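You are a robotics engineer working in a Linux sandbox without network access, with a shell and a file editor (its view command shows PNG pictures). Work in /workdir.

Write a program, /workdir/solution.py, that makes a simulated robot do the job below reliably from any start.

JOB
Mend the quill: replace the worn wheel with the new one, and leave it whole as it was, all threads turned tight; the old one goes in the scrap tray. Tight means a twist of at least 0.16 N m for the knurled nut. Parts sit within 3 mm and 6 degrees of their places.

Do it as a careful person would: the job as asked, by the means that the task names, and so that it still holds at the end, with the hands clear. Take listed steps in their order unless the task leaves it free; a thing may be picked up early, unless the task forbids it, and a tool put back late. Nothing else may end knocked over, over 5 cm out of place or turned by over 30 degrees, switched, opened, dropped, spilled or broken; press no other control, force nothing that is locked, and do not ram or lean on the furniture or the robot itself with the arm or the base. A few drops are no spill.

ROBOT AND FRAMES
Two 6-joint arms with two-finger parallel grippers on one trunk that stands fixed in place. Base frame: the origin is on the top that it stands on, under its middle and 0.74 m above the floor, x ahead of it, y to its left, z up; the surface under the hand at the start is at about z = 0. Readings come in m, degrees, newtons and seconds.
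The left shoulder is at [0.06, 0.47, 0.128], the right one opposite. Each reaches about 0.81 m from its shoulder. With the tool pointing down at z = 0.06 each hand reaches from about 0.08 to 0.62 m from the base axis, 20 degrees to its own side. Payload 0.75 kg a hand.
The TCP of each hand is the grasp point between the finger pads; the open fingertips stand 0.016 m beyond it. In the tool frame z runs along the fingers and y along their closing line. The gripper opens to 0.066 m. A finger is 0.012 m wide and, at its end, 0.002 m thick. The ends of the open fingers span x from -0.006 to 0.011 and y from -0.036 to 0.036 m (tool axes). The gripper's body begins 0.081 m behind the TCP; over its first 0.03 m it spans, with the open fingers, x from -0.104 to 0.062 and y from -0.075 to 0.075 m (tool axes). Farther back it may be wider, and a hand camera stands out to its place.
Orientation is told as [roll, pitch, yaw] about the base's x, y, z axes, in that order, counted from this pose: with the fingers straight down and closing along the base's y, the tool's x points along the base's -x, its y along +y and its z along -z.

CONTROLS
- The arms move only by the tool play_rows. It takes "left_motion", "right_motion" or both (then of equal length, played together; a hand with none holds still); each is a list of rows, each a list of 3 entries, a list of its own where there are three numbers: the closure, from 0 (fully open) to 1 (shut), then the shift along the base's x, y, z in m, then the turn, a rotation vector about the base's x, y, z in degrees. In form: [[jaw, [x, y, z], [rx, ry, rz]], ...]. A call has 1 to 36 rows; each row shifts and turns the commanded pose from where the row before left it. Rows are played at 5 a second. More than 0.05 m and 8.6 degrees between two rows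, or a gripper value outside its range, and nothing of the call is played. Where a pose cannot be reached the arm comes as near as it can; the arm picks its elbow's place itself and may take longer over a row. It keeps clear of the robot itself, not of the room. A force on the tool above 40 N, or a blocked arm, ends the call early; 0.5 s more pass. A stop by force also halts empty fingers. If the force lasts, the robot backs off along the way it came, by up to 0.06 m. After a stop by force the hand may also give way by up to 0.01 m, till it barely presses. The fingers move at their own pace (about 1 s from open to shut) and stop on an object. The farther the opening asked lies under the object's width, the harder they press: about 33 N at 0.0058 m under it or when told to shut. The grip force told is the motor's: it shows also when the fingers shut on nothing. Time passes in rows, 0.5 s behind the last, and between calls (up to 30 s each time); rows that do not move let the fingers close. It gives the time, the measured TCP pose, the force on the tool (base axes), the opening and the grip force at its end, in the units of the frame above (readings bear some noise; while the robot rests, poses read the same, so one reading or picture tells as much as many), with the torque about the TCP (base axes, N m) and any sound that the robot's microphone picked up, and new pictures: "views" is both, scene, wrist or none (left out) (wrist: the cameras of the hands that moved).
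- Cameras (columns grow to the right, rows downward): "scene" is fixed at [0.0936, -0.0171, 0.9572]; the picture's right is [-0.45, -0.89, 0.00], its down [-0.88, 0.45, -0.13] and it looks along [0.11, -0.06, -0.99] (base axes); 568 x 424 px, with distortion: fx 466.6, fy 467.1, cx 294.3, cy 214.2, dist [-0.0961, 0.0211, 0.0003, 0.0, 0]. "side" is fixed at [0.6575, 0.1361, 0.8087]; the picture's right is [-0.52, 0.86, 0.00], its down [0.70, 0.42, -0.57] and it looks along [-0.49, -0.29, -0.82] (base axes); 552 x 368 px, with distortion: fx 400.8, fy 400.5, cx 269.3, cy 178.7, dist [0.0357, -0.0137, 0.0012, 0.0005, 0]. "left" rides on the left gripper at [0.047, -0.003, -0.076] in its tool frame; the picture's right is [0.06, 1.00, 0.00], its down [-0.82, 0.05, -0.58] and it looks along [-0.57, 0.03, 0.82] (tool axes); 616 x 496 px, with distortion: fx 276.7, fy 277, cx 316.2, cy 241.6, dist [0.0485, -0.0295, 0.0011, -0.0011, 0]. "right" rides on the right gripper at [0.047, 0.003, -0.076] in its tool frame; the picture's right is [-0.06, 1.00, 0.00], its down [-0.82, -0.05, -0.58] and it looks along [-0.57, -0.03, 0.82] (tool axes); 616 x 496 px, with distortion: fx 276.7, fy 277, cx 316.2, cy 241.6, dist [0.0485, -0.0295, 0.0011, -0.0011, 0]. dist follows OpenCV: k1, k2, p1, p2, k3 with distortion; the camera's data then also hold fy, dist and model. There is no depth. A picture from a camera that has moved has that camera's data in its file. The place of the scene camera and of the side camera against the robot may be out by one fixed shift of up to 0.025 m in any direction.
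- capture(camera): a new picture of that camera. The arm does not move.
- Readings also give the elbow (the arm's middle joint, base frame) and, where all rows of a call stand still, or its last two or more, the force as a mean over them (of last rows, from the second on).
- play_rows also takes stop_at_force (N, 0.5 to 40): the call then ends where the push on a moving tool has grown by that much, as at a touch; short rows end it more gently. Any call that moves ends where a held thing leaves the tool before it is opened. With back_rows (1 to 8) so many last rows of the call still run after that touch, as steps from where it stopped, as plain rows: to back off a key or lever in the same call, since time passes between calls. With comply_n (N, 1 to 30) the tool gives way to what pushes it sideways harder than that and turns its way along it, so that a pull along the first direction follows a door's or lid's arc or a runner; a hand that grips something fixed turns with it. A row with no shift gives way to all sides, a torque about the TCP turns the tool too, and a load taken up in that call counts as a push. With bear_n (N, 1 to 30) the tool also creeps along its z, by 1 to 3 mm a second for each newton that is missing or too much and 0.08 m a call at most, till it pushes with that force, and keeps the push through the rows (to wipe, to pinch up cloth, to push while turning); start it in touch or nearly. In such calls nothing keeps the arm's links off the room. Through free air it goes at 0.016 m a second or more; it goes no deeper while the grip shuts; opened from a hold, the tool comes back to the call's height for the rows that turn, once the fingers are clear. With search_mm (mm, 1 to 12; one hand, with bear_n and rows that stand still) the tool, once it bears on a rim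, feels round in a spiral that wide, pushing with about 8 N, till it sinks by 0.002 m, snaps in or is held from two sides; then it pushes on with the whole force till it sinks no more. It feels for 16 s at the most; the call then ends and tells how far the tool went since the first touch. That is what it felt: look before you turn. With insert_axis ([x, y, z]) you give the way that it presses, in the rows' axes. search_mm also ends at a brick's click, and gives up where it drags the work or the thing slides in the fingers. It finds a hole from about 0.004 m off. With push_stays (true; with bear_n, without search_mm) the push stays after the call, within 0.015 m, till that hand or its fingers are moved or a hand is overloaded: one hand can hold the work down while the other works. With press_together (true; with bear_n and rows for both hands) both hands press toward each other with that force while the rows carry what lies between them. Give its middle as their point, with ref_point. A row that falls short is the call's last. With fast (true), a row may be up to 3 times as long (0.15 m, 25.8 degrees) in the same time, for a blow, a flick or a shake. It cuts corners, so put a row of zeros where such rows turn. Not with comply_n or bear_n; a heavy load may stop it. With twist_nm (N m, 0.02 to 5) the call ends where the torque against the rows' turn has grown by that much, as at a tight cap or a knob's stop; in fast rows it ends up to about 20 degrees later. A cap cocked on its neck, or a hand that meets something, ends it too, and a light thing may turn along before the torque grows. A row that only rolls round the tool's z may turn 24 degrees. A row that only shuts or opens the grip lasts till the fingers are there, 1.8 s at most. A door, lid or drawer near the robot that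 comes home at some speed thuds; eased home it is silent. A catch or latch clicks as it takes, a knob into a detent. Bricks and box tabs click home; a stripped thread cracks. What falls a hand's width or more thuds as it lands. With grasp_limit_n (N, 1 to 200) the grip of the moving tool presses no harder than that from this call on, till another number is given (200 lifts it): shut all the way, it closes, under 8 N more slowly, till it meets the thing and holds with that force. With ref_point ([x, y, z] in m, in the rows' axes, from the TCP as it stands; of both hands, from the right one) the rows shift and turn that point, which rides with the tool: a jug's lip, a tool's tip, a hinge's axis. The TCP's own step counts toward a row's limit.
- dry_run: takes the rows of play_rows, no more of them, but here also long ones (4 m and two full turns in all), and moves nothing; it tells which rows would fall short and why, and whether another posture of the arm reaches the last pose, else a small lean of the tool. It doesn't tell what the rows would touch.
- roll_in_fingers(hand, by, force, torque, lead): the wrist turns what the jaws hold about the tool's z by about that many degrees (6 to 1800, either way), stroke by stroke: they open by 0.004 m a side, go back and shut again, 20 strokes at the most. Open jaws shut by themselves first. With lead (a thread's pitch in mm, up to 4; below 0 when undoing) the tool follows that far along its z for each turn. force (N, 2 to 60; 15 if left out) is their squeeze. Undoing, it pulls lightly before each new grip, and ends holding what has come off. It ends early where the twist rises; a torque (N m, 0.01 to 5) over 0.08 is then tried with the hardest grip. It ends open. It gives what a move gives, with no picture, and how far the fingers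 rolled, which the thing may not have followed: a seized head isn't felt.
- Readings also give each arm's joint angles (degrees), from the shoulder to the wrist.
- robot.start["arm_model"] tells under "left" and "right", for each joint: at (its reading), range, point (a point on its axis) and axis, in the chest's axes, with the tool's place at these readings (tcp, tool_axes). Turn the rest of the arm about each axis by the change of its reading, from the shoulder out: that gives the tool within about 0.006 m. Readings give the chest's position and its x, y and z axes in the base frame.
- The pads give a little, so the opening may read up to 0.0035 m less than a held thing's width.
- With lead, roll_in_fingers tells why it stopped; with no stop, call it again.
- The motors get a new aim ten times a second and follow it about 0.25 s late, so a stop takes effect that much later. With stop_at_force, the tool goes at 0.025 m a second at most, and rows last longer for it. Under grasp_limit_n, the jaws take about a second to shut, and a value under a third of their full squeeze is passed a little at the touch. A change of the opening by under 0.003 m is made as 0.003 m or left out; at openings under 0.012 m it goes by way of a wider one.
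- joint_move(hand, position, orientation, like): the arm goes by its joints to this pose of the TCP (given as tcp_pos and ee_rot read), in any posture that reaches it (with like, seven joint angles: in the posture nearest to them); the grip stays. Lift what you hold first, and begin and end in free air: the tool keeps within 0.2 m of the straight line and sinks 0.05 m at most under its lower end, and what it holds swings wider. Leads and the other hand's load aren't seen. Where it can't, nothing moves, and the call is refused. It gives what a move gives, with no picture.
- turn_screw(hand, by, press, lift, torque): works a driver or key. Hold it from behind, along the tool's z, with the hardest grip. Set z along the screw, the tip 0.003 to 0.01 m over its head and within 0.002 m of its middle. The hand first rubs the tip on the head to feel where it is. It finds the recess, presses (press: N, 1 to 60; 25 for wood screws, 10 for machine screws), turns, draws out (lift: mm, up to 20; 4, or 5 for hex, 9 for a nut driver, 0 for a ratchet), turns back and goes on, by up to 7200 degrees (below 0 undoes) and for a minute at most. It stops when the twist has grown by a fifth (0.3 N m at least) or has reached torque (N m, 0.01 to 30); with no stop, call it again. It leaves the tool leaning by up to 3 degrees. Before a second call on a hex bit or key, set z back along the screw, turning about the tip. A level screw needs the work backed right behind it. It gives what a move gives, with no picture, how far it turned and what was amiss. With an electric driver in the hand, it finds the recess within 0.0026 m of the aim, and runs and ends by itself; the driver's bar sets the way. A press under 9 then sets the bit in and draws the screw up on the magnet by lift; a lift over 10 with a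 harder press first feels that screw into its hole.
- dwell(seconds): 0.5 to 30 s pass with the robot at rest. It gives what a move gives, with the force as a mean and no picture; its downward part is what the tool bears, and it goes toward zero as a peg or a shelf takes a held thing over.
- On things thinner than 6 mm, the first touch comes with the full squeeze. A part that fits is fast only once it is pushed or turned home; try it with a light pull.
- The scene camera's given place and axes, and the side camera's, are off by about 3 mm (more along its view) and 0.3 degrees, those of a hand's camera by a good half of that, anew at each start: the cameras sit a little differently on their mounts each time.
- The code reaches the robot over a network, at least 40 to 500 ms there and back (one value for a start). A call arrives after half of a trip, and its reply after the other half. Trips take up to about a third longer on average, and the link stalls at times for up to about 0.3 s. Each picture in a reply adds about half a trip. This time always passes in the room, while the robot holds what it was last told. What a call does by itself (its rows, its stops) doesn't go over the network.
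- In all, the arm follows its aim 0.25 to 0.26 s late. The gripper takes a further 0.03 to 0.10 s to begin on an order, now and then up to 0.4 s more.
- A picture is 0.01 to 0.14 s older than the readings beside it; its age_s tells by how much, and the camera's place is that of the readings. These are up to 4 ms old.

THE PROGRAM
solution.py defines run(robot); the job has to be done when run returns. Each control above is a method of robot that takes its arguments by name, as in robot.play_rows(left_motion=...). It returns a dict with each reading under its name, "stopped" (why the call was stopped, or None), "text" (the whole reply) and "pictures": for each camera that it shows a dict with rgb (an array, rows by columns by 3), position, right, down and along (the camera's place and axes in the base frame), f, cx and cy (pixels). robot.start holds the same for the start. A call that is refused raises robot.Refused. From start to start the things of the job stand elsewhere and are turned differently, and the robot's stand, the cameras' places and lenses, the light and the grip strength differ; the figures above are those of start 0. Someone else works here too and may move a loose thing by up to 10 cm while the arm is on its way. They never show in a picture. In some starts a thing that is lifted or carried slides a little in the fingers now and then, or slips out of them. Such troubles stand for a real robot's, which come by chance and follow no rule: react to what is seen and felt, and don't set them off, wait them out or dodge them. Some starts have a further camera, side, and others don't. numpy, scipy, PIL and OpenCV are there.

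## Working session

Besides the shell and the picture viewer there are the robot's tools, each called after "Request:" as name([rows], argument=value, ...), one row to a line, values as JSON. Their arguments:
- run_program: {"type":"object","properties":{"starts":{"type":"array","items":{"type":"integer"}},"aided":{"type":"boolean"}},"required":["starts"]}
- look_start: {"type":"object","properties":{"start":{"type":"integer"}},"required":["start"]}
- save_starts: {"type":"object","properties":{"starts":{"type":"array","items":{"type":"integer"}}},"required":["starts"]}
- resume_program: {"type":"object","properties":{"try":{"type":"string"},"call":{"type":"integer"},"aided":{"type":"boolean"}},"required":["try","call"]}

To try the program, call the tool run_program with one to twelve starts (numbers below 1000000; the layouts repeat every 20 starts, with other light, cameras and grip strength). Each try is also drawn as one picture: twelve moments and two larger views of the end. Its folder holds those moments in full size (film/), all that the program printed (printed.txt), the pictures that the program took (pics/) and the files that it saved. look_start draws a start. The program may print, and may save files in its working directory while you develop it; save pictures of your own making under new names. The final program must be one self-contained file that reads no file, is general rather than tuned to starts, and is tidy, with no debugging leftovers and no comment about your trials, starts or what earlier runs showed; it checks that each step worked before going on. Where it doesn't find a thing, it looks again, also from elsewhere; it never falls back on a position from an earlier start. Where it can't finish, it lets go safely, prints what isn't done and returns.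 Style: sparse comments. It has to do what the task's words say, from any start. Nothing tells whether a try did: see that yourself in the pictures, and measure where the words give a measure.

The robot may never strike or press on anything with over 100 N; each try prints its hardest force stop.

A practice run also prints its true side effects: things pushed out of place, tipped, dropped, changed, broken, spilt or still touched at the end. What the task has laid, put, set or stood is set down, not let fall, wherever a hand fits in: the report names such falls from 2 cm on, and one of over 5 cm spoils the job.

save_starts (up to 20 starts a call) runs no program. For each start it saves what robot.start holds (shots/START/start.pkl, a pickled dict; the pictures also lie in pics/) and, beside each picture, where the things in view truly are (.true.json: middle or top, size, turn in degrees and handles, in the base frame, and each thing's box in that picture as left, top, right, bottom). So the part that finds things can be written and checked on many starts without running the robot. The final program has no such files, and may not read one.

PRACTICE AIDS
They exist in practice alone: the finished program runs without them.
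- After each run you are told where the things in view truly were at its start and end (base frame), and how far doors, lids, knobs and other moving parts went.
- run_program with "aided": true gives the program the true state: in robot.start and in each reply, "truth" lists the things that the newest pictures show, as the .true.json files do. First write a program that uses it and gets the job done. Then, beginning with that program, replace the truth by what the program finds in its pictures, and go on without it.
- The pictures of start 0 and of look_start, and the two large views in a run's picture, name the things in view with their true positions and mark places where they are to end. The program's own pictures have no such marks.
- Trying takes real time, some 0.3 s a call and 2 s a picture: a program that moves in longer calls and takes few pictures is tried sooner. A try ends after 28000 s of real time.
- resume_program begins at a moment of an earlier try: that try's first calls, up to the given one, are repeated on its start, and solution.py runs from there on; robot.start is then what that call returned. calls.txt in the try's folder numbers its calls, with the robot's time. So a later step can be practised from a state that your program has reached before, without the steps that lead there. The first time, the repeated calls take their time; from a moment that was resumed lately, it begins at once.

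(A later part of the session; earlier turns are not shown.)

```bash
cd /workdir && sed -n '/scrap.travel/,$p' runs/009_start4/trace.txt | grep -v truth | sed 's/ op 0.0[0-9]* / /; s/yaw.*foot/foot/' | cut -c1-190
```

```text
163 t232 r scrap.travel.move                      tcp [ -41.6 -272.5  122. ] foot [ -39.6 -270.8   91.3] ax [-0.7 -1.4] F [ 6.2  8.3 -0.4] Tz -0.01 32.6 
164 t232 r scrap.examine.look                     tcp [ -42.1 -273.4  122.3] foot [ -40.  -271.6   91.6] ax [-0.7 -1.4] F [ 6.3  9.8 -0.4] Tz 0.0 32.8 
    fit worn wheel moved [ 0.09  0.4  -0.83  0.13  0.07 -0.  ] share 0.82
165 t234 r scrap.travel.move                      tcp [ -19.9 -240.3   88. ] foot [ -18.2 -238.5   58. ] ax [-1.2 -1.5] F [-6.3 -8.4 -0.9] Tz 0.0 33.0 
166 t235 r scrap.put.move                         tcp [ -19.5 -237.3   44.9] foot [ -18.4 -236.2   14.9] ax [-0.1 -0.2] F [0.8 1.5 3.4] Tz -0.04 33.3 
167 t236 r scrap.put.settle                       tcp [ -18.2 -238.6   40.4] foot [ -17.1 -237.7   10.4] ax [-0.1  0.1] F [-4.  -2.3  1.3] Tz 0.0 33.1 
168 t237 r scrap.put.lower.move                   tcp [ -19.3 -239.2   36.7] foot [ -18.4 -238.2    6.7] ax [0.3 0.1] F [1.6 0.7 6.9] Tz -0.04 33.7 
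169 t238 r scrap.put.lower.move                   tcp [ -17.9 -237.3   36.4] foot [ -16.6 -236.     6.5] ax [-0.4 -0.6] F [ 0.9  0.1 16.3] Tz -0.17 32.9 
170 t239 r scrap.put.release.grip                 tcp [ -19.5 -238.4   31.8] yaw 48 tilt [13.3 14.7] F [-0.7 -0.9  3.7] Tz 0.0 0.1 
171 t240 r put.release.lift.move                  tcp [ -18.8 -236.8   71. ] yaw 48 tilt [13.2 15. ] F [ 0.5  0.3 -8. ] Tz 0.01 0.1 
=== checkpoint fit_on_new call 171
    stance [-31.   0.]
172 t241 r engage.park.travel.move                tcp [ -16.8 -235.3   91.4] yaw 48 tilt [13.6 15.2] F [-0.1  0.1 -8. ] Tz 0.01 0.0 
173 t244 r engage.park.travel.move                tcp [  72.3 -536.4  251.9] yaw 0 tilt [-0. -0.] F [-10.9   0.4  -7.1] Tz 0.01 0.0 
174 t246 l fit_on.fetch.pick.grip                 tcp [ 71.3 444.8 249.9] yaw 0 tilt [-0.7  0.6] F [-4.3  0.1 -2.2] Tz 0.0 0.0 
175 t248 l fetch.pick.travel.move                 tcp [ 46.  238.1 102.2] yaw -31 tilt [-0.2  0.5] F [-7.2  3.9  0. ] Tz -0.02 0.1 
176 t249 l fit_on.fetch.pick.look                 tcp [ 46.5 237.  101.7] yaw -31 tilt [-0.   0.4] F [-5.4  2.9  1.4] Tz 0.01 0.2 
    notice new wheel True [0.373 0.284 0.032]
177 t250 l fetch.pick.travel.move                 tcp [ 50.  237.9  61.6] yaw -32 tilt [-0.2  0.3] F [ 1.8 -1.8  4.1] Tz 0.01 0.0 
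178 t251 l fit_on.fetch.pick.look                 tcp [ 50.  238.2  59.8] yaw -32 tilt [-0.2  0.3] F [ 1.5 -1.2  4.5] Tz 0.02 0.1 
    notice new wheel True [0.373 0.284 0.032]
    fit new wheel moved [ 0.52 -0.57 -0.43 -0.   -0.    0.  ] share 0.89
179 t252 l fetch.pick.take.settle                 tcp [ 50.9 236.9  53.4] yaw -31 tilt [-0.5  0.2] F [-3.1  1.5  2.9] Tz -0.04 0.0 
180 t253 l pick.take.lower.move                   tcp [ 51.8 237.5  45.9] yaw -31 tilt [-0.1  0.3] F [ 1.7 -1.4  4.9] Tz 0.01 0.1 
181 t254 l pick.take.lower.move                   tcp [ 50.4 237.3  36.3] yaw -31 tilt [-0.1  0.1] F [ 1.4 -1.9  5. ] Tz 0.0 0.1 
182 t255 l pick.take.lower.move                   tcp [ 49.8 238.6  28.2] yaw -31 tilt [-0.3  0.1] F [ 1.3 -1.9  5. ] Tz -0.05 0.1 
183 t256 l fetch.pick.take.settle                 tcp [ 51.6 238.4  29.2] yaw -31 tilt [0.1 0.1] F [-6.8  4.3 -2.2] Tz 0.04 0.0 
184 t257 l fetch.pick.take.relax                  tcp [ 51.9 237.6  29.2] yaw -31 tilt [0.2 0. ] F [ 2.5 -0.5  1.5] Tz 0.0 0.0 
185 t258 l fetch.pick.take.grip                   tcp [ 51.9 237.6  29.2] yaw -31 tilt [0.3 0.1] F [-0.5  1.2 -0.1] Tz 0.0 32.5 
186 t259 l fetch.pick.lift.move                   tcp [ 50.9 238.2  64.6] foot [ 50.3 238.1  34.9] ax [ 0.6 -0.2] F [ -0.7   0.9 -10. ] Tz 0.02 32.6 
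=== checkpoint slide_on_new call 186
187 t262 l fit_on.slide_on.travel.move            tcp [  1.5  -2.9 174.8] foot [  1.1  -3.  145.1] ax [0.1 0.1] F [-10.1  15.2  -8. ] Tz 0.06 32.4 
188 t263 l fit_on.slide_on.examine.look           tcp [  1.4  -3.  175.3] foot [  1.   -3.  145.6] ax [ 0.2 -0. ] F [-9.  15.5 -6.6] Tz 0.07 32.8 
    fit new wheel moved [ 0.4   0.53 -1.04  0.03 -0.16 -0.  ] share 0.87
189 t264 l fit_on.slide_on.settle                 tcp [  0.7  -1.6 168.3] foot [  0.4  -0.9 139.7] ax [ 0.2 -0.3] F [  8.2 -13.7   2.8] Tz -0.03 31.9 
190 t265 l fit_on.slide_on.settle                 tcp [  0.8  -0.2 166. ] foot [  0.5   0.7 137.3] ax [ 0.2 -0.5] F [  8.8 -12.8   1. ] Tz 0.01 32.4 
191 t266 l fit_on.slide_on.settle                 tcp [  0.3  -0.7 167. ] foot [ -0.1   0.1 138.4] ax [ 0.5 -0.4] F [-0.6  1.1 -8.7] Tz 0.05 32.5 
192 t267 l fit_on.slide_on.settle                 tcp [  1.   -1.7 170.4] foot [  0.9  -1.3 141.8] ax [-0.1  0.4] F [ 10.7 -16.9   2.9] Tz -0.01 32.7 
193 t268 l fit_on.slide_on.settle                 tcp [  0.5  -0.1 165.7] foot [  0.4   0.5 137. ] ax [0. 0.] F [ 3.2 -7.9 -0.8] Tz 0.01 32.8 
194 t269 l fit_on.slide_on.settle                 tcp [ -0.8   0.1 167.4] foot [ -1.    0.8 138.8] ax [ 0.  -0.2] F [-3.1  4.7 -8.4] Tz -0.01 33.0 
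195 t270 l fit_on.slide_on.settle                 tcp [  0.5  -1.5 172.5] foot [  0.5  -1.  143.8] ax [-0.3  0.2] F [-4.1  6.  -7.6] Tz 0.04 32.9 
196 t271 l fit_on.slide_on.settle                 tcp [  0.7  -2.5 170.4] foot [  0.7  -2.1 141.8] ax [-0.4  0.5] F [  7.7 -12.3   3.9] Tz -0.02 32.8 
197 t273 l fit_on.slide_on.lower.move             tcp [  0.5   0.1 161.6] foot [  0.3   0.6 133. ] ax [-0.1  0.1] F [ 2.5 -6.7  0.3] Tz 0.01 32.7 
198 t274 l fit_on.slide_on.lower.move             tcp [ -0.    1.  152.7] foot [ -0.2   1.7 124.1] ax [ 0.1 -0.1] F [ 5.2 -8.1  2.5] Tz -0.01 33.3 
199 t275 l fit_on.slide_on.lower.move             tcp [ -0.4   1.7 149.7] foot [ -0.7   2.4 121.1] ax [ 0.2 -0.2] F [ 4.1 -5.4  2.4] Tz -0.02 32.7 
200 t276 l fit_on.slide_on.settle                 tcp [  0.6  -0.7 149.3] foot [  0.5  -0.3 120.6] ax [-0.1  0.4] F [ 2.4 -4.2  3.1] Tz 0.02 32.9 
201 t277 l fit_on.slide_on.settle                 tcp [  0.3  -0.1 148. ] foot [  0.2   0.4 119.4] ax [0.  0.3] F [ 0.1 -0.8  0.6] Tz 0.0 32.4 
202 t278 l fit_on.slide_on.settle                 tcp [  0.5  -0.6 147.5] foot [  0.3  -0.2 118.8] ax [0.  0.5] F [ 5.6 -9.4  3.2] Tz -0.04 32.5 
203 t279 l fit_on.slide_on.settle                 tcp [  0.2  -0.4 147.3] foot [  0.    0.  118.6] ax [0.1 0.4] F [ 1.5 -2.1 -1.4] Tz 0.0 32.5 
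204 t280 l fit_on.slide_on.settle                 tcp [  0.1  -0.3 147.3] foot [ -0.1   0.1 118.6] ax [0.1 0.4] F [ 1.7 -5.7  0.1] Tz 0.01 33.1 
205 t281 l fit_on.slide_on.settle                 tcp [ -1.    1.5 147.9] foot [ -1.4   2.2 119.2] ax [ 0.4 -0.2] F [-9.  13.8 -7.1] Tz -0.03 32.7 
206 t282 l fit_on.slide_on.settle                 tcp [ -0.3  -0.6 148.3] foot [ -0.6  -0.2 119.6] ax [0.2 0.4] F [ 0.1 -1.  -0.5] Tz -0.05 32.7 
207 t283 l fit_on.slide_on.settle                 tcp [ -0.6  -0.5 148.2] foot [ -0.9  -0.2 119.6] ax [0.3 0.4] F [-1.8  4.5 -3.3] Tz 0.03 33.2 
208 t284 l fit_on.slide_on.lower.move             tcp [  1.   -0.9 147.6] foot [  1.   -0.5 119. ] ax [-0.3  0.4] F [0.6 0.6 2.2] Tz -0.02 32.7 
209 t284 l fit_on.slide_on.lower.move             tcp [  0.2  -1.2 145.6] foot [  0.1  -0.6 117. ] ax [-0.2  0. ] F [-2.2  2.3  0.3] Tz 0.05 32.9 
210 t285 l fit_on.slide_on.lower.move             tcp [ -0.6  -0.1 142.3] foot [ -0.7   0.6 113.7] ax [-0.  -0.2] F [ 5.7 -6.9  8.4] Tz 0.04 33.2 
211 t286 l fit_on.slide_on.lower.move             tcp [ -0.5  -0.2 140.8] foot [ -0.7   0.4 112.2] ax [ 0.1 -0.1] F [ 4.1 -5.4  4.9] Tz 0.0 33.0 
212 t287 l fit_on.slide_on.lower.move             tcp [  0.   -0.3 134.2] foot [ -0.3   0.4 105.6] ax [ 0.3 -0.3] F [ 2.  -3.1  3.7] Tz -0.05 32.5 
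213 t288 l fit_on.slide_on.lower.move             tcp [ -0.1  -0.1 127.3] foot [-0.4  0.6 98.7] ax [ 0.1 -0.3] F [  7.6 -12.3   1.4] Tz -0.06 32.8 
214 t289 l fit_on.slide_on.lower.move             tcp [ -0.2  -0.1 120.9] foot [-0.4  0.5 92.3] ax [-0.  0.] F [  7.5 -14.2   2.2] Tz 0.0 33.0 
215 t290 l fit_on.slide_on.lower.move             tcp [ -0.2  -0.1 116.3] foot [-0.3  0.4 87.7] ax [-0.1  0.2] F [ 2.9 -5.9  5.1] Tz -0.03 33.0 
216 t291 l fit_on.slide_on.lower.move             tcp [ -0.4   0.2 111.1] foot [-0.6  0.8 82.4] ax [ 0.2 -0.1] F [ 0.6 -4.   4.3] Tz 0.01 31.7 
217 t292 l fit_on.slide_on.lower.move             tcp [ -0.5   0.2 105.6] foot [-0.6  0.7 77. ] ax [0.  0.2] F [-1.2  1.5  2.9] Tz 0.13 32.9 
218 t293 l fit_on.slide_on.lower.move             tcp [ -0.5   0.1 105.4] foot [-0.6  0.6 76.8] ax [-0.   0.1] F [ 0.9 -4.  15.4] Tz 0.03 32.7 
219 t295 l fit_on.release.grip                    tcp [-0.5  0.4 99.7] yaw -59 tilt [0.1 0.3] F [ 0.4 -2.6  4.5] Tz 0.03 0.0 
220 t296 l fit_on.release.lift.move               tcp [ -1.6   0.7 131.9] yaw -59 tilt [-0.4  1.5] F [ 0.2  0.9 -6.7] Tz 0.01 0.1 
=== checkpoint fit_on_fla call 220
    stance [-111.    0.]
221 t297 l fit_on.fetch.pick.grip                 tcp [ -1.8   0.4 133.7] yaw -59 tilt [-0.2  1.4] F [ 3.9 -5.6 -2.6] Tz -0.02 0.1 
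222 t298 l fetch.pick.travel.move                 tcp [ -1.4   0.1 181.2] yaw -60 tilt [-0.5  1.3] F [-0.3  1.3 -6.5] Tz 0.0 0.1 
223 t300 l fetch.pick.travel.move                 tcp [-93.5 135.5  99.1] yaw -111 tilt [-1.4 -0.8] F [ 7.3 -9.8  0. ] Tz -0.05 0.1 
224 t301 l fit_on.fetch.pick.look                 tcp [-94.4 136.8  99. ] yaw -111 tilt [-1.5 -0.8] F [  6.8 -10.   -0.6] Tz -0.02 0.1 
    notice flange True [0.232 0.18  0.01 ]
225 t302 l fetch.pick.travel.move                 tcp [-91.4 134.5  46.5] yaw -111 tilt [ 0.1 -1.2] F [ 0.8 -0.7  4. ] Tz 0.01 0.0 
226 t303 l fit_on.fetch.pick.look                 tcp [-91.2 134.8  45.2] yaw -111 tilt [ 0.3 -1.1] F [ 1.8 -0.4  4.2] Tz -0.04 0.0 
    notice flange True [0.232 0.18  0.01 ]
    fit flange moved [-1.86 -0.59  0.64  0.   -0.   -0.  ] share 0.78
227 t304 l fetch.pick.take.settle                 tcp [-92.3 134.7  33. ] yaw -111 tilt [-0.3 -0.1] F [ 1.  -1.7  5.1] Tz 0.05 0.1 
228 t305 l fetch.pick.take.settle                 tcp [-91.8 134.5  32.9] yaw -112 tilt [ 0.2 -0. ] F [ 0.8 -0.8 -0.5] Tz 0.06 0.0 
229 t306 l pick.take.lower.move                   tcp [-93.  135.   25.7] yaw -111 tilt [-0.1  0.3] F [ 1.8 -0.9  5.6] Tz 0.05 0.0 
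230 t307 l pick.take.lower.move                   tcp [-93.7 136.2  19.2] yaw -111 tilt [-0.1  0.3] F [-0.8  0.9 12.8] Tz 0.03 0.0 
231 t308 l fetch.pick.take.settle                 tcp [-93.3 136.1  19.2] yaw -111 tilt [-0.2  0.3] F [-9.2 15.4 12.8] Tz 0.09 0.0 
232 t309 l fetch.pick.take.settle                 tcp [-91.7 133.8  19.4] yaw -111 tilt [ 0.4 -0.3] F [-2.2  2.8  9.1] Tz -0.13 2.7 
233 t310 l fetch.pick.take.relax                  tcp [-91.7 133.8  19.4] yaw -112 tilt [ 0.4 -0.2] F [-2.8  2.5  9.8] Tz -0.12 2.0 
234 t312 l fetch.pick.take.grip                   tcp [-91.6 132.9  19.4] yaw -112 tilt [ 0.4 -0.5] F [-2.1  1.   5.1] Tz -0.09 33.2 
235 t313 l fetch.pick.lift.move                   tcp [-90.7 132.5  55.2] foot [-91.  133.2  36.4] ax [ 0.2 -0.4] F [-0.2  0.3 -8.4] Tz 0.0 33.0 
=== checkpoint slide_on_fla call 235
236 t316 l fit_on.slide_on.travel.move            tcp [  3.5  -4.  164.4] foot [  3.1  -3.5 145.6] ax [-0.6 -1.4] F [-1.6  4.3  1.2] Tz 0.0 33.0 
237 t317 l fit_on.slide_on.examine.look           tcp [  3.7  -4.1 163. ] foot [  3.3  -3.4 144.2] ax [-0.6 -1.5] F [-3.1  6.9 -1.9] Tz -0.02 33.4 
    fit flange moved [-0.38  0.6  -0.16 -0.13 -0.75 -0.  ] share 0.88
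238 t318 l fit_on.slide_on.settle                 tcp [ -1.1  -2.9 150.7] foot [ -1.1  -2.3 132.1] ax [ 0.3 -1.2] F [  8.2 -14.4   3.4] Tz -0.02 32.9 
239 t319 l fit_on.slide_on.settle                 tcp [  0.3  -1.6 153.9] foot [  0.3  -1.2 135.3] ax [ 0.3 -0.7] F [  9.1 -16.7   2.5] Tz -0.03 32.5 
240 t320 l fit_on.slide_on.settle                 tcp [  0.1  -0.3 159.4] foot [  0.2  -0.1 140.8] ax [0.2 0. ] F [ 10.5 -17.3   2.9] Tz -0.02 32.8 
241 t321 l fit_on.slide_on.lower.move             tcp [ -0.7   1.3 154.1] foot [ -0.6   1.5 135.5] ax [0.1 0.1] F [  9.9 -16.8   1.9] Tz -0.02 32.7 
242 t323 l fit_on.slide_on.lower.move             tcp [ -1.4   2.4 145.5] foot [ -1.3   2.6 126.9] ax [-0.  -0.1] F [-2.6  2.9 -1.6] Tz 0.02 32.4 
243 t324 l fit_on.slide_on.lower.move             tcp [  0.1  -0.4 144.1] foot [  0.3  -0.4 125.5] ax [-0.4  0.5] F [-0.1  1.2  2.8] Tz -0.05 32.7 
244 t325 l fit_on.slide_on.lower.move             tcp [ -0.5   0.5 139. ] foot [ -0.4   0.7 120.4] ax [-0.   0.1] F [-1.5  2.8  0.9] Tz -0.04 33.0 
245 t326 l fit_on.slide_on.settle                 tcp [ -0.2   0.3 136. ] foot [ -0.1   0.5 117.4] ax [ 0.1 -0.1] F [ 0.8 -2.   5.3] Tz -0.01 32.9 
246 t327 l fit_on.slide_on.settle                 tcp [  0.3   0.1 134.7] foot [  0.4   0.3 116.1] ax [-0.1 -0. ] F [ 5.2 -9.2 -1.4] Tz 0.03 32.4 
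247 t328 l fit_on.slide_on.settle                 tcp [ -0.6   0.6 135. ] foot [ -0.5   0.8 116.4] ax [ 0.1 -0.2] F [ 0.   0.4 -2.7] Tz 0.02 32.9 
248 t329 l fit_on.slide_on.settle                 tcp [ -0.8   1.3 136.5] foot [ -0.8   1.6 117.9] ax [ 0.2 -0.3] F [-4.1  5.9 -5.8] Tz 0.03 33.0 
249 t330 l fit_on.slide_on.settle                 tcp [  1.   -1.7 142.2] foot [  1.1  -1.6 123.6] ax [-0.2  0.3] F [ 1.8 -3.3 -0.5] Tz -0.01 32.9 
250 t331 l fit_on.slide_on.settle                 tcp [ -0.4   0.  137.3] foot [ -0.4   0.2 118.6] ax [0.3 0. ] F [  6.8 -10.6   2.3] Tz 0.01 32.7 
251 t332 l fit_on.slide_on.settle                 tcp [  0.6  -0.6 138.4] foot [  0.7  -0.5 119.8] ax [0.1 0.4] F [  7.2 -11.7  -0.7] Tz -0.03 33.1 
252 t333 l fit_on.slide_on.settle                 tcp [  0.1  -0.3 138.5] foot [  0.1  -0.2 119.9] ax [0.2 0.3] F [ 5.4 -9.8  2.8] Tz -0.02 32.7 
253 t334 l fit_on.slide_on.lower.move             tcp [  0.5   0.2 138.2] foot [  0.6   0.3 119.6] ax [-0.1  0.2] F [ 1.6 -2.5  0.8] Tz 0.0 32.7 
254 t334 l fit_on.slide_on.lower.move             tcp [ -0.3  -0.5 137.3] foot [ -0.1  -0.4 118.7] ax [-0.4  0.1] F [ 1.1 -0.8  1.1] Tz -0.01 32.5 
255 t335 l fit_on.slide_on.lower.move             tcp [ -0.7   0.1 137.1] foot [ -0.5   0.3 118.5] ax [-0.3 -0. ] F [-2.7  3.3  1.1] Tz 0.02 33.1 
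256 t336 l fit_on.slide_on.lower.move             tcp [ -0.3   0.2 132.2] foot [ -0.4   0.5 113.5] ax [ 0.4 -0.3] F [-9.9 14.9 -4.7] Tz 0.01 32.6 
257 t337 l fit_on.slide_on.lower.move             tcp [  0.1  -0.7 131.4] foot [  0.2  -0.5 112.8] ax [ 0.2 -0.1] F [  7.8 -12.7   6.8] Tz -0.04 32.4 
258 t338 l fit_on.slide_on.lower.move             tcp [ -0.1  -0.4 131.2] foot [  0.   -0.3 112.5] ax [-0.   0.1] F [  7.7 -13.    6.8] Tz -0.05 32.7 
259 t339 l fit_on.slide_on.lower.move             tcp [ -0.2  -0.2 127.1] foot [ -0.   -0.  108.5] ax [-0.2  0.1] F [-1.   3.4  2.3] Tz 0.0 33.0 
260 t340 l fit_on.slide_on.lower.move             tcp [ -0.2  -0.3 126.8] foot [ -0.   -0.2 108.1] ax [-0.2  0.2] F [ 2.3 -3.7 16.4] Tz -0.14 32.7 
261 t341 l fit_on.release.grip                    tcp [  4.    2.1 127.1] yaw -59 tilt [0.6 0.5] F [ 1.9  2.2 12.1] Tz -0.13 0.1 
262 t342 l fit_on.release.lift.move               tcp [  2.2  -0.5 151.3] yaw -59 tilt [0.4 0.6] F [-2.3  3.4 -6.6] Tz 0.01 0.1 
=== checkpoint screw_on call 262
    stance [-75.   0.]
263 t343 l screw_on.fetch.pick.grip               tcp [  1.9  -1.  154.7] yaw -59 tilt [0.3 0.5] F [-2.3  4.5 -6.2] Tz 0.0 0.1 
264 t344 l fetch.pick.travel.move                 tcp [  0.2  -2.2 175.6] yaw -59 tilt [-0.3  0.1] F [-2.   2.4 -5.8] Tz 0.01 0.1 
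265 t346 l fetch.pick.travel.move                 tcp [-152.7   55.7   95.5] yaw -75 tilt [ 0.1 -0.2] F [  4.  -12.4   0.4] Tz -0.01 0.0 
266 t347 l screw_on.fetch.pick.look               tcp [-153.1   55.8   95.5] yaw -75 tilt [ 0.1 -0.1] F [  3.9 -10.7  -1.2] Tz -0.02 0.1 
    notice nut True [0.171 0.101 0.015]
267 t348 l fetch.pick.travel.move                 tcp [-151.8   57.2   50. ] yaw -75 tilt [ 0.1 -0.6] F [ 0.1 -2.8  4.6] Tz -0.02 0.0 
268 t349 l screw_on.fetch.pick.look               tcp [-151.6   57.8   48.9] yaw -75 tilt [ 0.1 -0.6] F [ 0.6 -3.3  4.2] Tz -0.05 0.0 
    notice nut True [0.17  0.101 0.015]
    fit nut moved [ 0.78 -1.62  1.33  0.    0.   -0.  ] share 0.93
269 t350 l fetch.pick.take.settle                 tcp [-153.9   56.4   37.6] yaw -75 tilt [-0.1  0.3] F [-1.7 10.4  1. ] Tz 0.04 0.1 
270 t351 l fetch.pick.take.settle                 tcp [-150.9   52.1   38.2] yaw -75 tilt [0.2 0.1] F [-3.6 11.  -0.1] Tz 0.02 0.0 
271 t352 l fetch.pick.take.settle                 tcp [-151.2   54.    38.6] yaw -75 tilt [0.  0.7] F [-1.3  5.3 -2.7] Tz 0.02 0.1 
272 t353 l pick.take.lower.move                   tcp [-150.6   53.6   33.2] yaw -75 tilt [-0.2 -0.1] F [-0.1 -1.9  4.8] Tz -0.02 0.1 
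273 t354 l pick.take.lower.move                   tcp [-150.9   54.    27.2] yaw -75 tilt [-0.2  0.1] F [ 1.8 -1.7  4.7] Tz -0.01 0.0 
274 t356 l pick.take.lower.move                   tcp [-151.5   53.5   22.9] yaw -75 tilt [ 0.3 -0. ] F [ 0.8 -1.5  4.7] Tz 0.04 0.1 
275 t356 l fetch.pick.take.relax                  tcp [-151.4   53.6   22.7] yaw -75 tilt [0.4 0. ] F [-0.2  1.6 -1.2] Tz -0.01 0.0 
276 t358 l fetch.pick.take.grip                   tcp [-151.5   53.4   22.9] yaw -75 tilt [0.5 0. ] F [ 0.7  1.9 -0.6] Tz -0.01 32.7 
277 t359 l fetch.pick.lift.move                   tcp [-152.4   52.1   58.9] foot [-152.2   52.1   37.4] ax [ 0.3 -0. ] F [-1.1 -0.1 -8. ] Tz -0.01 32.7 
=== checkpoint slide_on_nut call 277
278 t362 l screw_on.slide_on.travel.move          tcp [ -0.6  -3.8 171.2] foot [ -0.5  -3.7 149.7] ax [ 0.2 -0.1] F [ 1.2 -2.   2.5] Tz -0.05 33.3 
279 t362 l screw_on.slide_on.examine.look         tcp [ -0.5  -3.8 170.9] foot [ -0.3  -3.7 149.4] ax [ 0.2 -0.1] F [-1.4  2.8  2.2] Tz -0.02 33.0 
    fit nut moved [-0.25 -0.09 -0.05 -0.08 -0.98 -0.  ] share 0.81
280 t364 l screw_on.slide_on.settle               tcp [  0.6  -0.6 164.1] foot [  1.   -0.7 142.7] ax [-0.3 -0.1] F [ 1.7 -4.6  3.7] Tz -0.02 33.0 
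281 t364 l screw_on.slide_on.settle               tcp [  0.2  -0.4 161.6] foot [  0.5  -0.4 140.1] ax [-0.3 -0.2] F [-0.3  3.   0.7] Tz -0.02 33.3 
282 t366 l screw_on.slide_on.lower.move           tcp [ -0.5   0.1 156.4] foot [ -0.2   0.1 134.9] ax [-0.1 -0.4] F [  6.4 -10.3   3.2] Tz 0.0 33.1 
283 t366 l screw_on.slide_on.settle               tcp [ -0.9  -0.2 156. ] foot [ -0.7  -0.2 134.5] ax [-0.  -0.2] F [-1.5  2.  -3.5] Tz 0.04 32.3 
284 t368 l screw_on.slide_on.settle               tcp [ -0.4   0.  156.2] foot [ -0.1   0.1 134.7] ax [-0.1 -0.3] F [ 4.3 -6.6  0.2] Tz 0.0 33.2 
285 t368 l screw_on.slide_on.lower.move           tcp [ -0.9   0.5 151.5] foot [ -0.6   0.5 130.1] ax [-0.  -0.2] F [  7.3 -11.7  -0.9] Tz -0.05 32.6 
286 t369 l screw_on.slide_on.lower.move           tcp [ -0.9   0.5 151.4] foot [ -0.5   0.4 129.9] ax [-0.2  0. ] F [  7.7 -12.3   9. ] Tz -0.01 33.0 
287 t370 l screw_on.slide_on.lower.move           tcp [ -0.8   0.5 151.1] foot [ -0.6   0.3 129.6] ax [0.1 0.4] F [ 0.4 -3.7 12. ] Tz 0.02 32.7 
288 t371 l screw_on.slide_on.lower.move           tcp [ -0.9   0.7 151. ] foot [ -0.7   0.5 129.5] ax [0.1 0.3] F [-8.4 13.3  2.7] Tz 0.02 33.0 
289 t372 l screw_on.slide_on.lower.move           tcp [ -0.9   0.5 151. ] foot [ -0.7   0.4 129.5] ax [0.1 0.2] F [-8.1 13.6  8.3] Tz 0.02 32.9 
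290 t372 l screw_on.slide_on.lower.move           tcp [ -0.6   0.6 150.8] foot [ -0.3   0.5 129.4] ax [-0.1  0.1] F [-10.4  17.1   8.5] Tz 0.01 32.9 
291 t373 l screw_on.slide_on.lower.move           tcp [ -0.5   0.5 150.9] foot [ -0.3   0.4 129.4] ax [-0.1  0.1] F [-6.7 10.  13.8] Tz 0.0 33.1 
292 t374 l screw_on.slide_on.lower.move           tcp [ -0.7   0.4 150.6] foot [ -0.3   0.3 129.1] ax [-0.2 -0. ] F [-4.1  5.5 22. ] Tz -0.03 32.7 
```

```bash
cd /workdir; wc -l dev/src/*; cat dev/build.sh; cat dev/tracer.py
```

```text
   66 dev/src/a_base.py
  173 dev/src/b_view.py
   52 dev/src/c_quill.py
  116 dev/src/d_parts.py
  219 dev/src/e_arm.py
  170 dev/src/f_bench.py
  290 dev/src/g_job.py
 1086 total
#!/bin/bash
cd /workdir/dev; cat src/*.py $1 > ../solution.py


import pickle,sys,io,os,time
np.set_printoptions(suppress=True,linewidth=220,legacy="1.25")
def fmt(g):return np.r_[g[:3]*1000,g[3:]/DEG].round(2)
LOG=open('trace.txt','w');SHOTS=[];JOB=[None];NCALL=[0]
def log(*a):print(*a,file=LOG,flush=True)
def where():
    f=sys._getframe(2);o=[]
    while f:
        n=f.f_code.co_name
        if n in('run','main'):break
        if not n.startswith(('_','<')) and n not in('call','send','play'):o.append(n)
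        f=f.f_back
    return '.'.join(o[::-1][-4:])
_call0=Arm.call
def _call(self,name,**k):
    try:return _call0(self,name,**k)
    finally:
        NCALL[0]+=1;r=self.reply;J=JOB[0];P=self.pose;ax=np.r_[J.axis,0] if J.axis is not None else np.zeros(3)
        s='%d t%.0f %s %-38s'%(NCALL[0],r['time_s'],self.side[0],where())
        pos=self.posture(P);s+=' tcp %s yaw %.0f tilt %s'%(((P[:3,3]-ax)*1e3).round(1),pos[3]/DEG,(P[:2,2]/DEG).round(1))
        if self.held:G=P@self.grasp;s+=' foot %s ax %s'%(((apply(G,[0,0,-self.held.height])-ax)*1e3).round(1),(G[:2,2]/DEG).round(1))
        log(s,'F',self.force,'Tz',self.torque[2],'op',self.opening,r[self.side+'_finger_force'],r['stopped'] or '',*[f'{k}={v}' for k,v in r.items() if not k.startswith(('left','right','chest','time_s','stopped','text','pictures','truth'))])
Arm.call=_call
_look0=Arm.look
def _look(self):
    v=_look0(self);SHOTS.append(dict(tag=where(),n=NCALL[0],pic=self.reply['pictures'][self.side],cam=v.pose.copy(),pose=self.pose,mount=self.mount.copy(),truth=self.reply.get('truth'),grasp=self.grasp,held=self.held and self.held.name,axis=JOB[0].axis,Q=JOB[0].quill))
    if self.reply.get('truth'):log('   truth',[(t['name'][:6],t['centre'],t.get('tilt')) for t in self.reply['truth'] if 'centre' in t and t['name'][:4] in('new ','worn','knur','whee','scra')])
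    return v
Arm.look=_look
def wrap(cls,name,show):
    f=getattr(cls,name)
    def _w(self,*a,**k):
        pre=self.pose if isinstance(self,Arm) else None
        r=f(self,*a,**k);log('   ',name,show(self,a,r,pre));return r
    setattr(cls,name,_w)
wrap(Arm,'learn',lambda s,a,r,pre:'surprise %s'%fmt(gap(pre,a[0])))
wrap(Part,'fit',lambda s,a,r,pre:'%s moved %s share %.2f'%(s.name,fmt(gap(a[1],r[0])),r[1]))
wrap(Bench,'sight',lambda s,a,r,pre:r[1])
wrap(Bench,'notice',lambda s,a,r,pre:'%s %s %s'%(a[1].name,r,s.places.get(a[1],np.zeros(1)).round(4)))
wrap(Bench,'notice_tray',lambda s,a,r,pre:'%s %s'%(r,s.tray))
wrap(Bench,'stance',lambda s,a,r,pre:r and (np.array(r)/DEG).round())
class Pk(pickle.Pickler):
    def persistent_id(s,o):
        if isinstance(o,Part):return('part',PARTS.index(o))
        if isinstance(o,Arm):return('arm',JOB[0].arms.index(o))
        if o is JOB[0].robot:return('robot',0)
def checkpoint(name):
    J=JOB[0];log('=== checkpoint',name,'call',NCALL[0])
    Pk(open(f'ck_{name}.pkl','wb')).dump((J.__dict__,[{k:v for k,v in a.__dict__.items() if k!='reply'} for a in J.arms],NCALL[0]))
def restore(robot,path):
    J=Job.__new__(Job);arms=[Arm.__new__(Arm),Arm.__new__(Arm)]
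    class U(pickle.Unpickler):
        def persistent_load(s,p):return {'part':PARTS,'arm':arms,'robot':[robot]}[p[0]][p[1]]
    d,ad,NCALL[0]=U(open(path,'rb')).load();J.__dict__.update(d)
    for a,x in zip(arms,ad):a.__dict__.update(x);a.reply=robot.start
    JOB[0]=J;return J
class Rob:
    def __init__(s,r):s.r=r;s.start=r.start;s.Refused=r.Refused
    def __getattr__(s,n):return getattr(s.r,n)
    def capture(s,**k):
        NCALL[0]+=1;r=s.r.capture(**k);log(NCALL[0],'capture');SHOTS.append(dict(tag='scene',n=NCALL[0],pic=r['pictures'][k['camera']],truth=r.get('truth')));return r
def ck(name,label):
    f=getattr(Job,name)
    def _w(self,*a,**k):checkpoint(label(a));return f(self,*a,**k)
    setattr(Job,name,_w)
for _n in('unscrew','remove_flange','scrap','screw_on'):ck(_n,lambda a,n=_n:n)
for _n in('fit_on','slide_on'):ck(_n,lambda a,n=_n:n+'_'+a[0].name[:3])
def main(robot):
    JOB[0]=Job(robot);JOB[0].run()
def run(robot):
    try:main(Rob(robot))
    finally:pickle.dump(SHOTS,open('shots.pkl','wb'))
```

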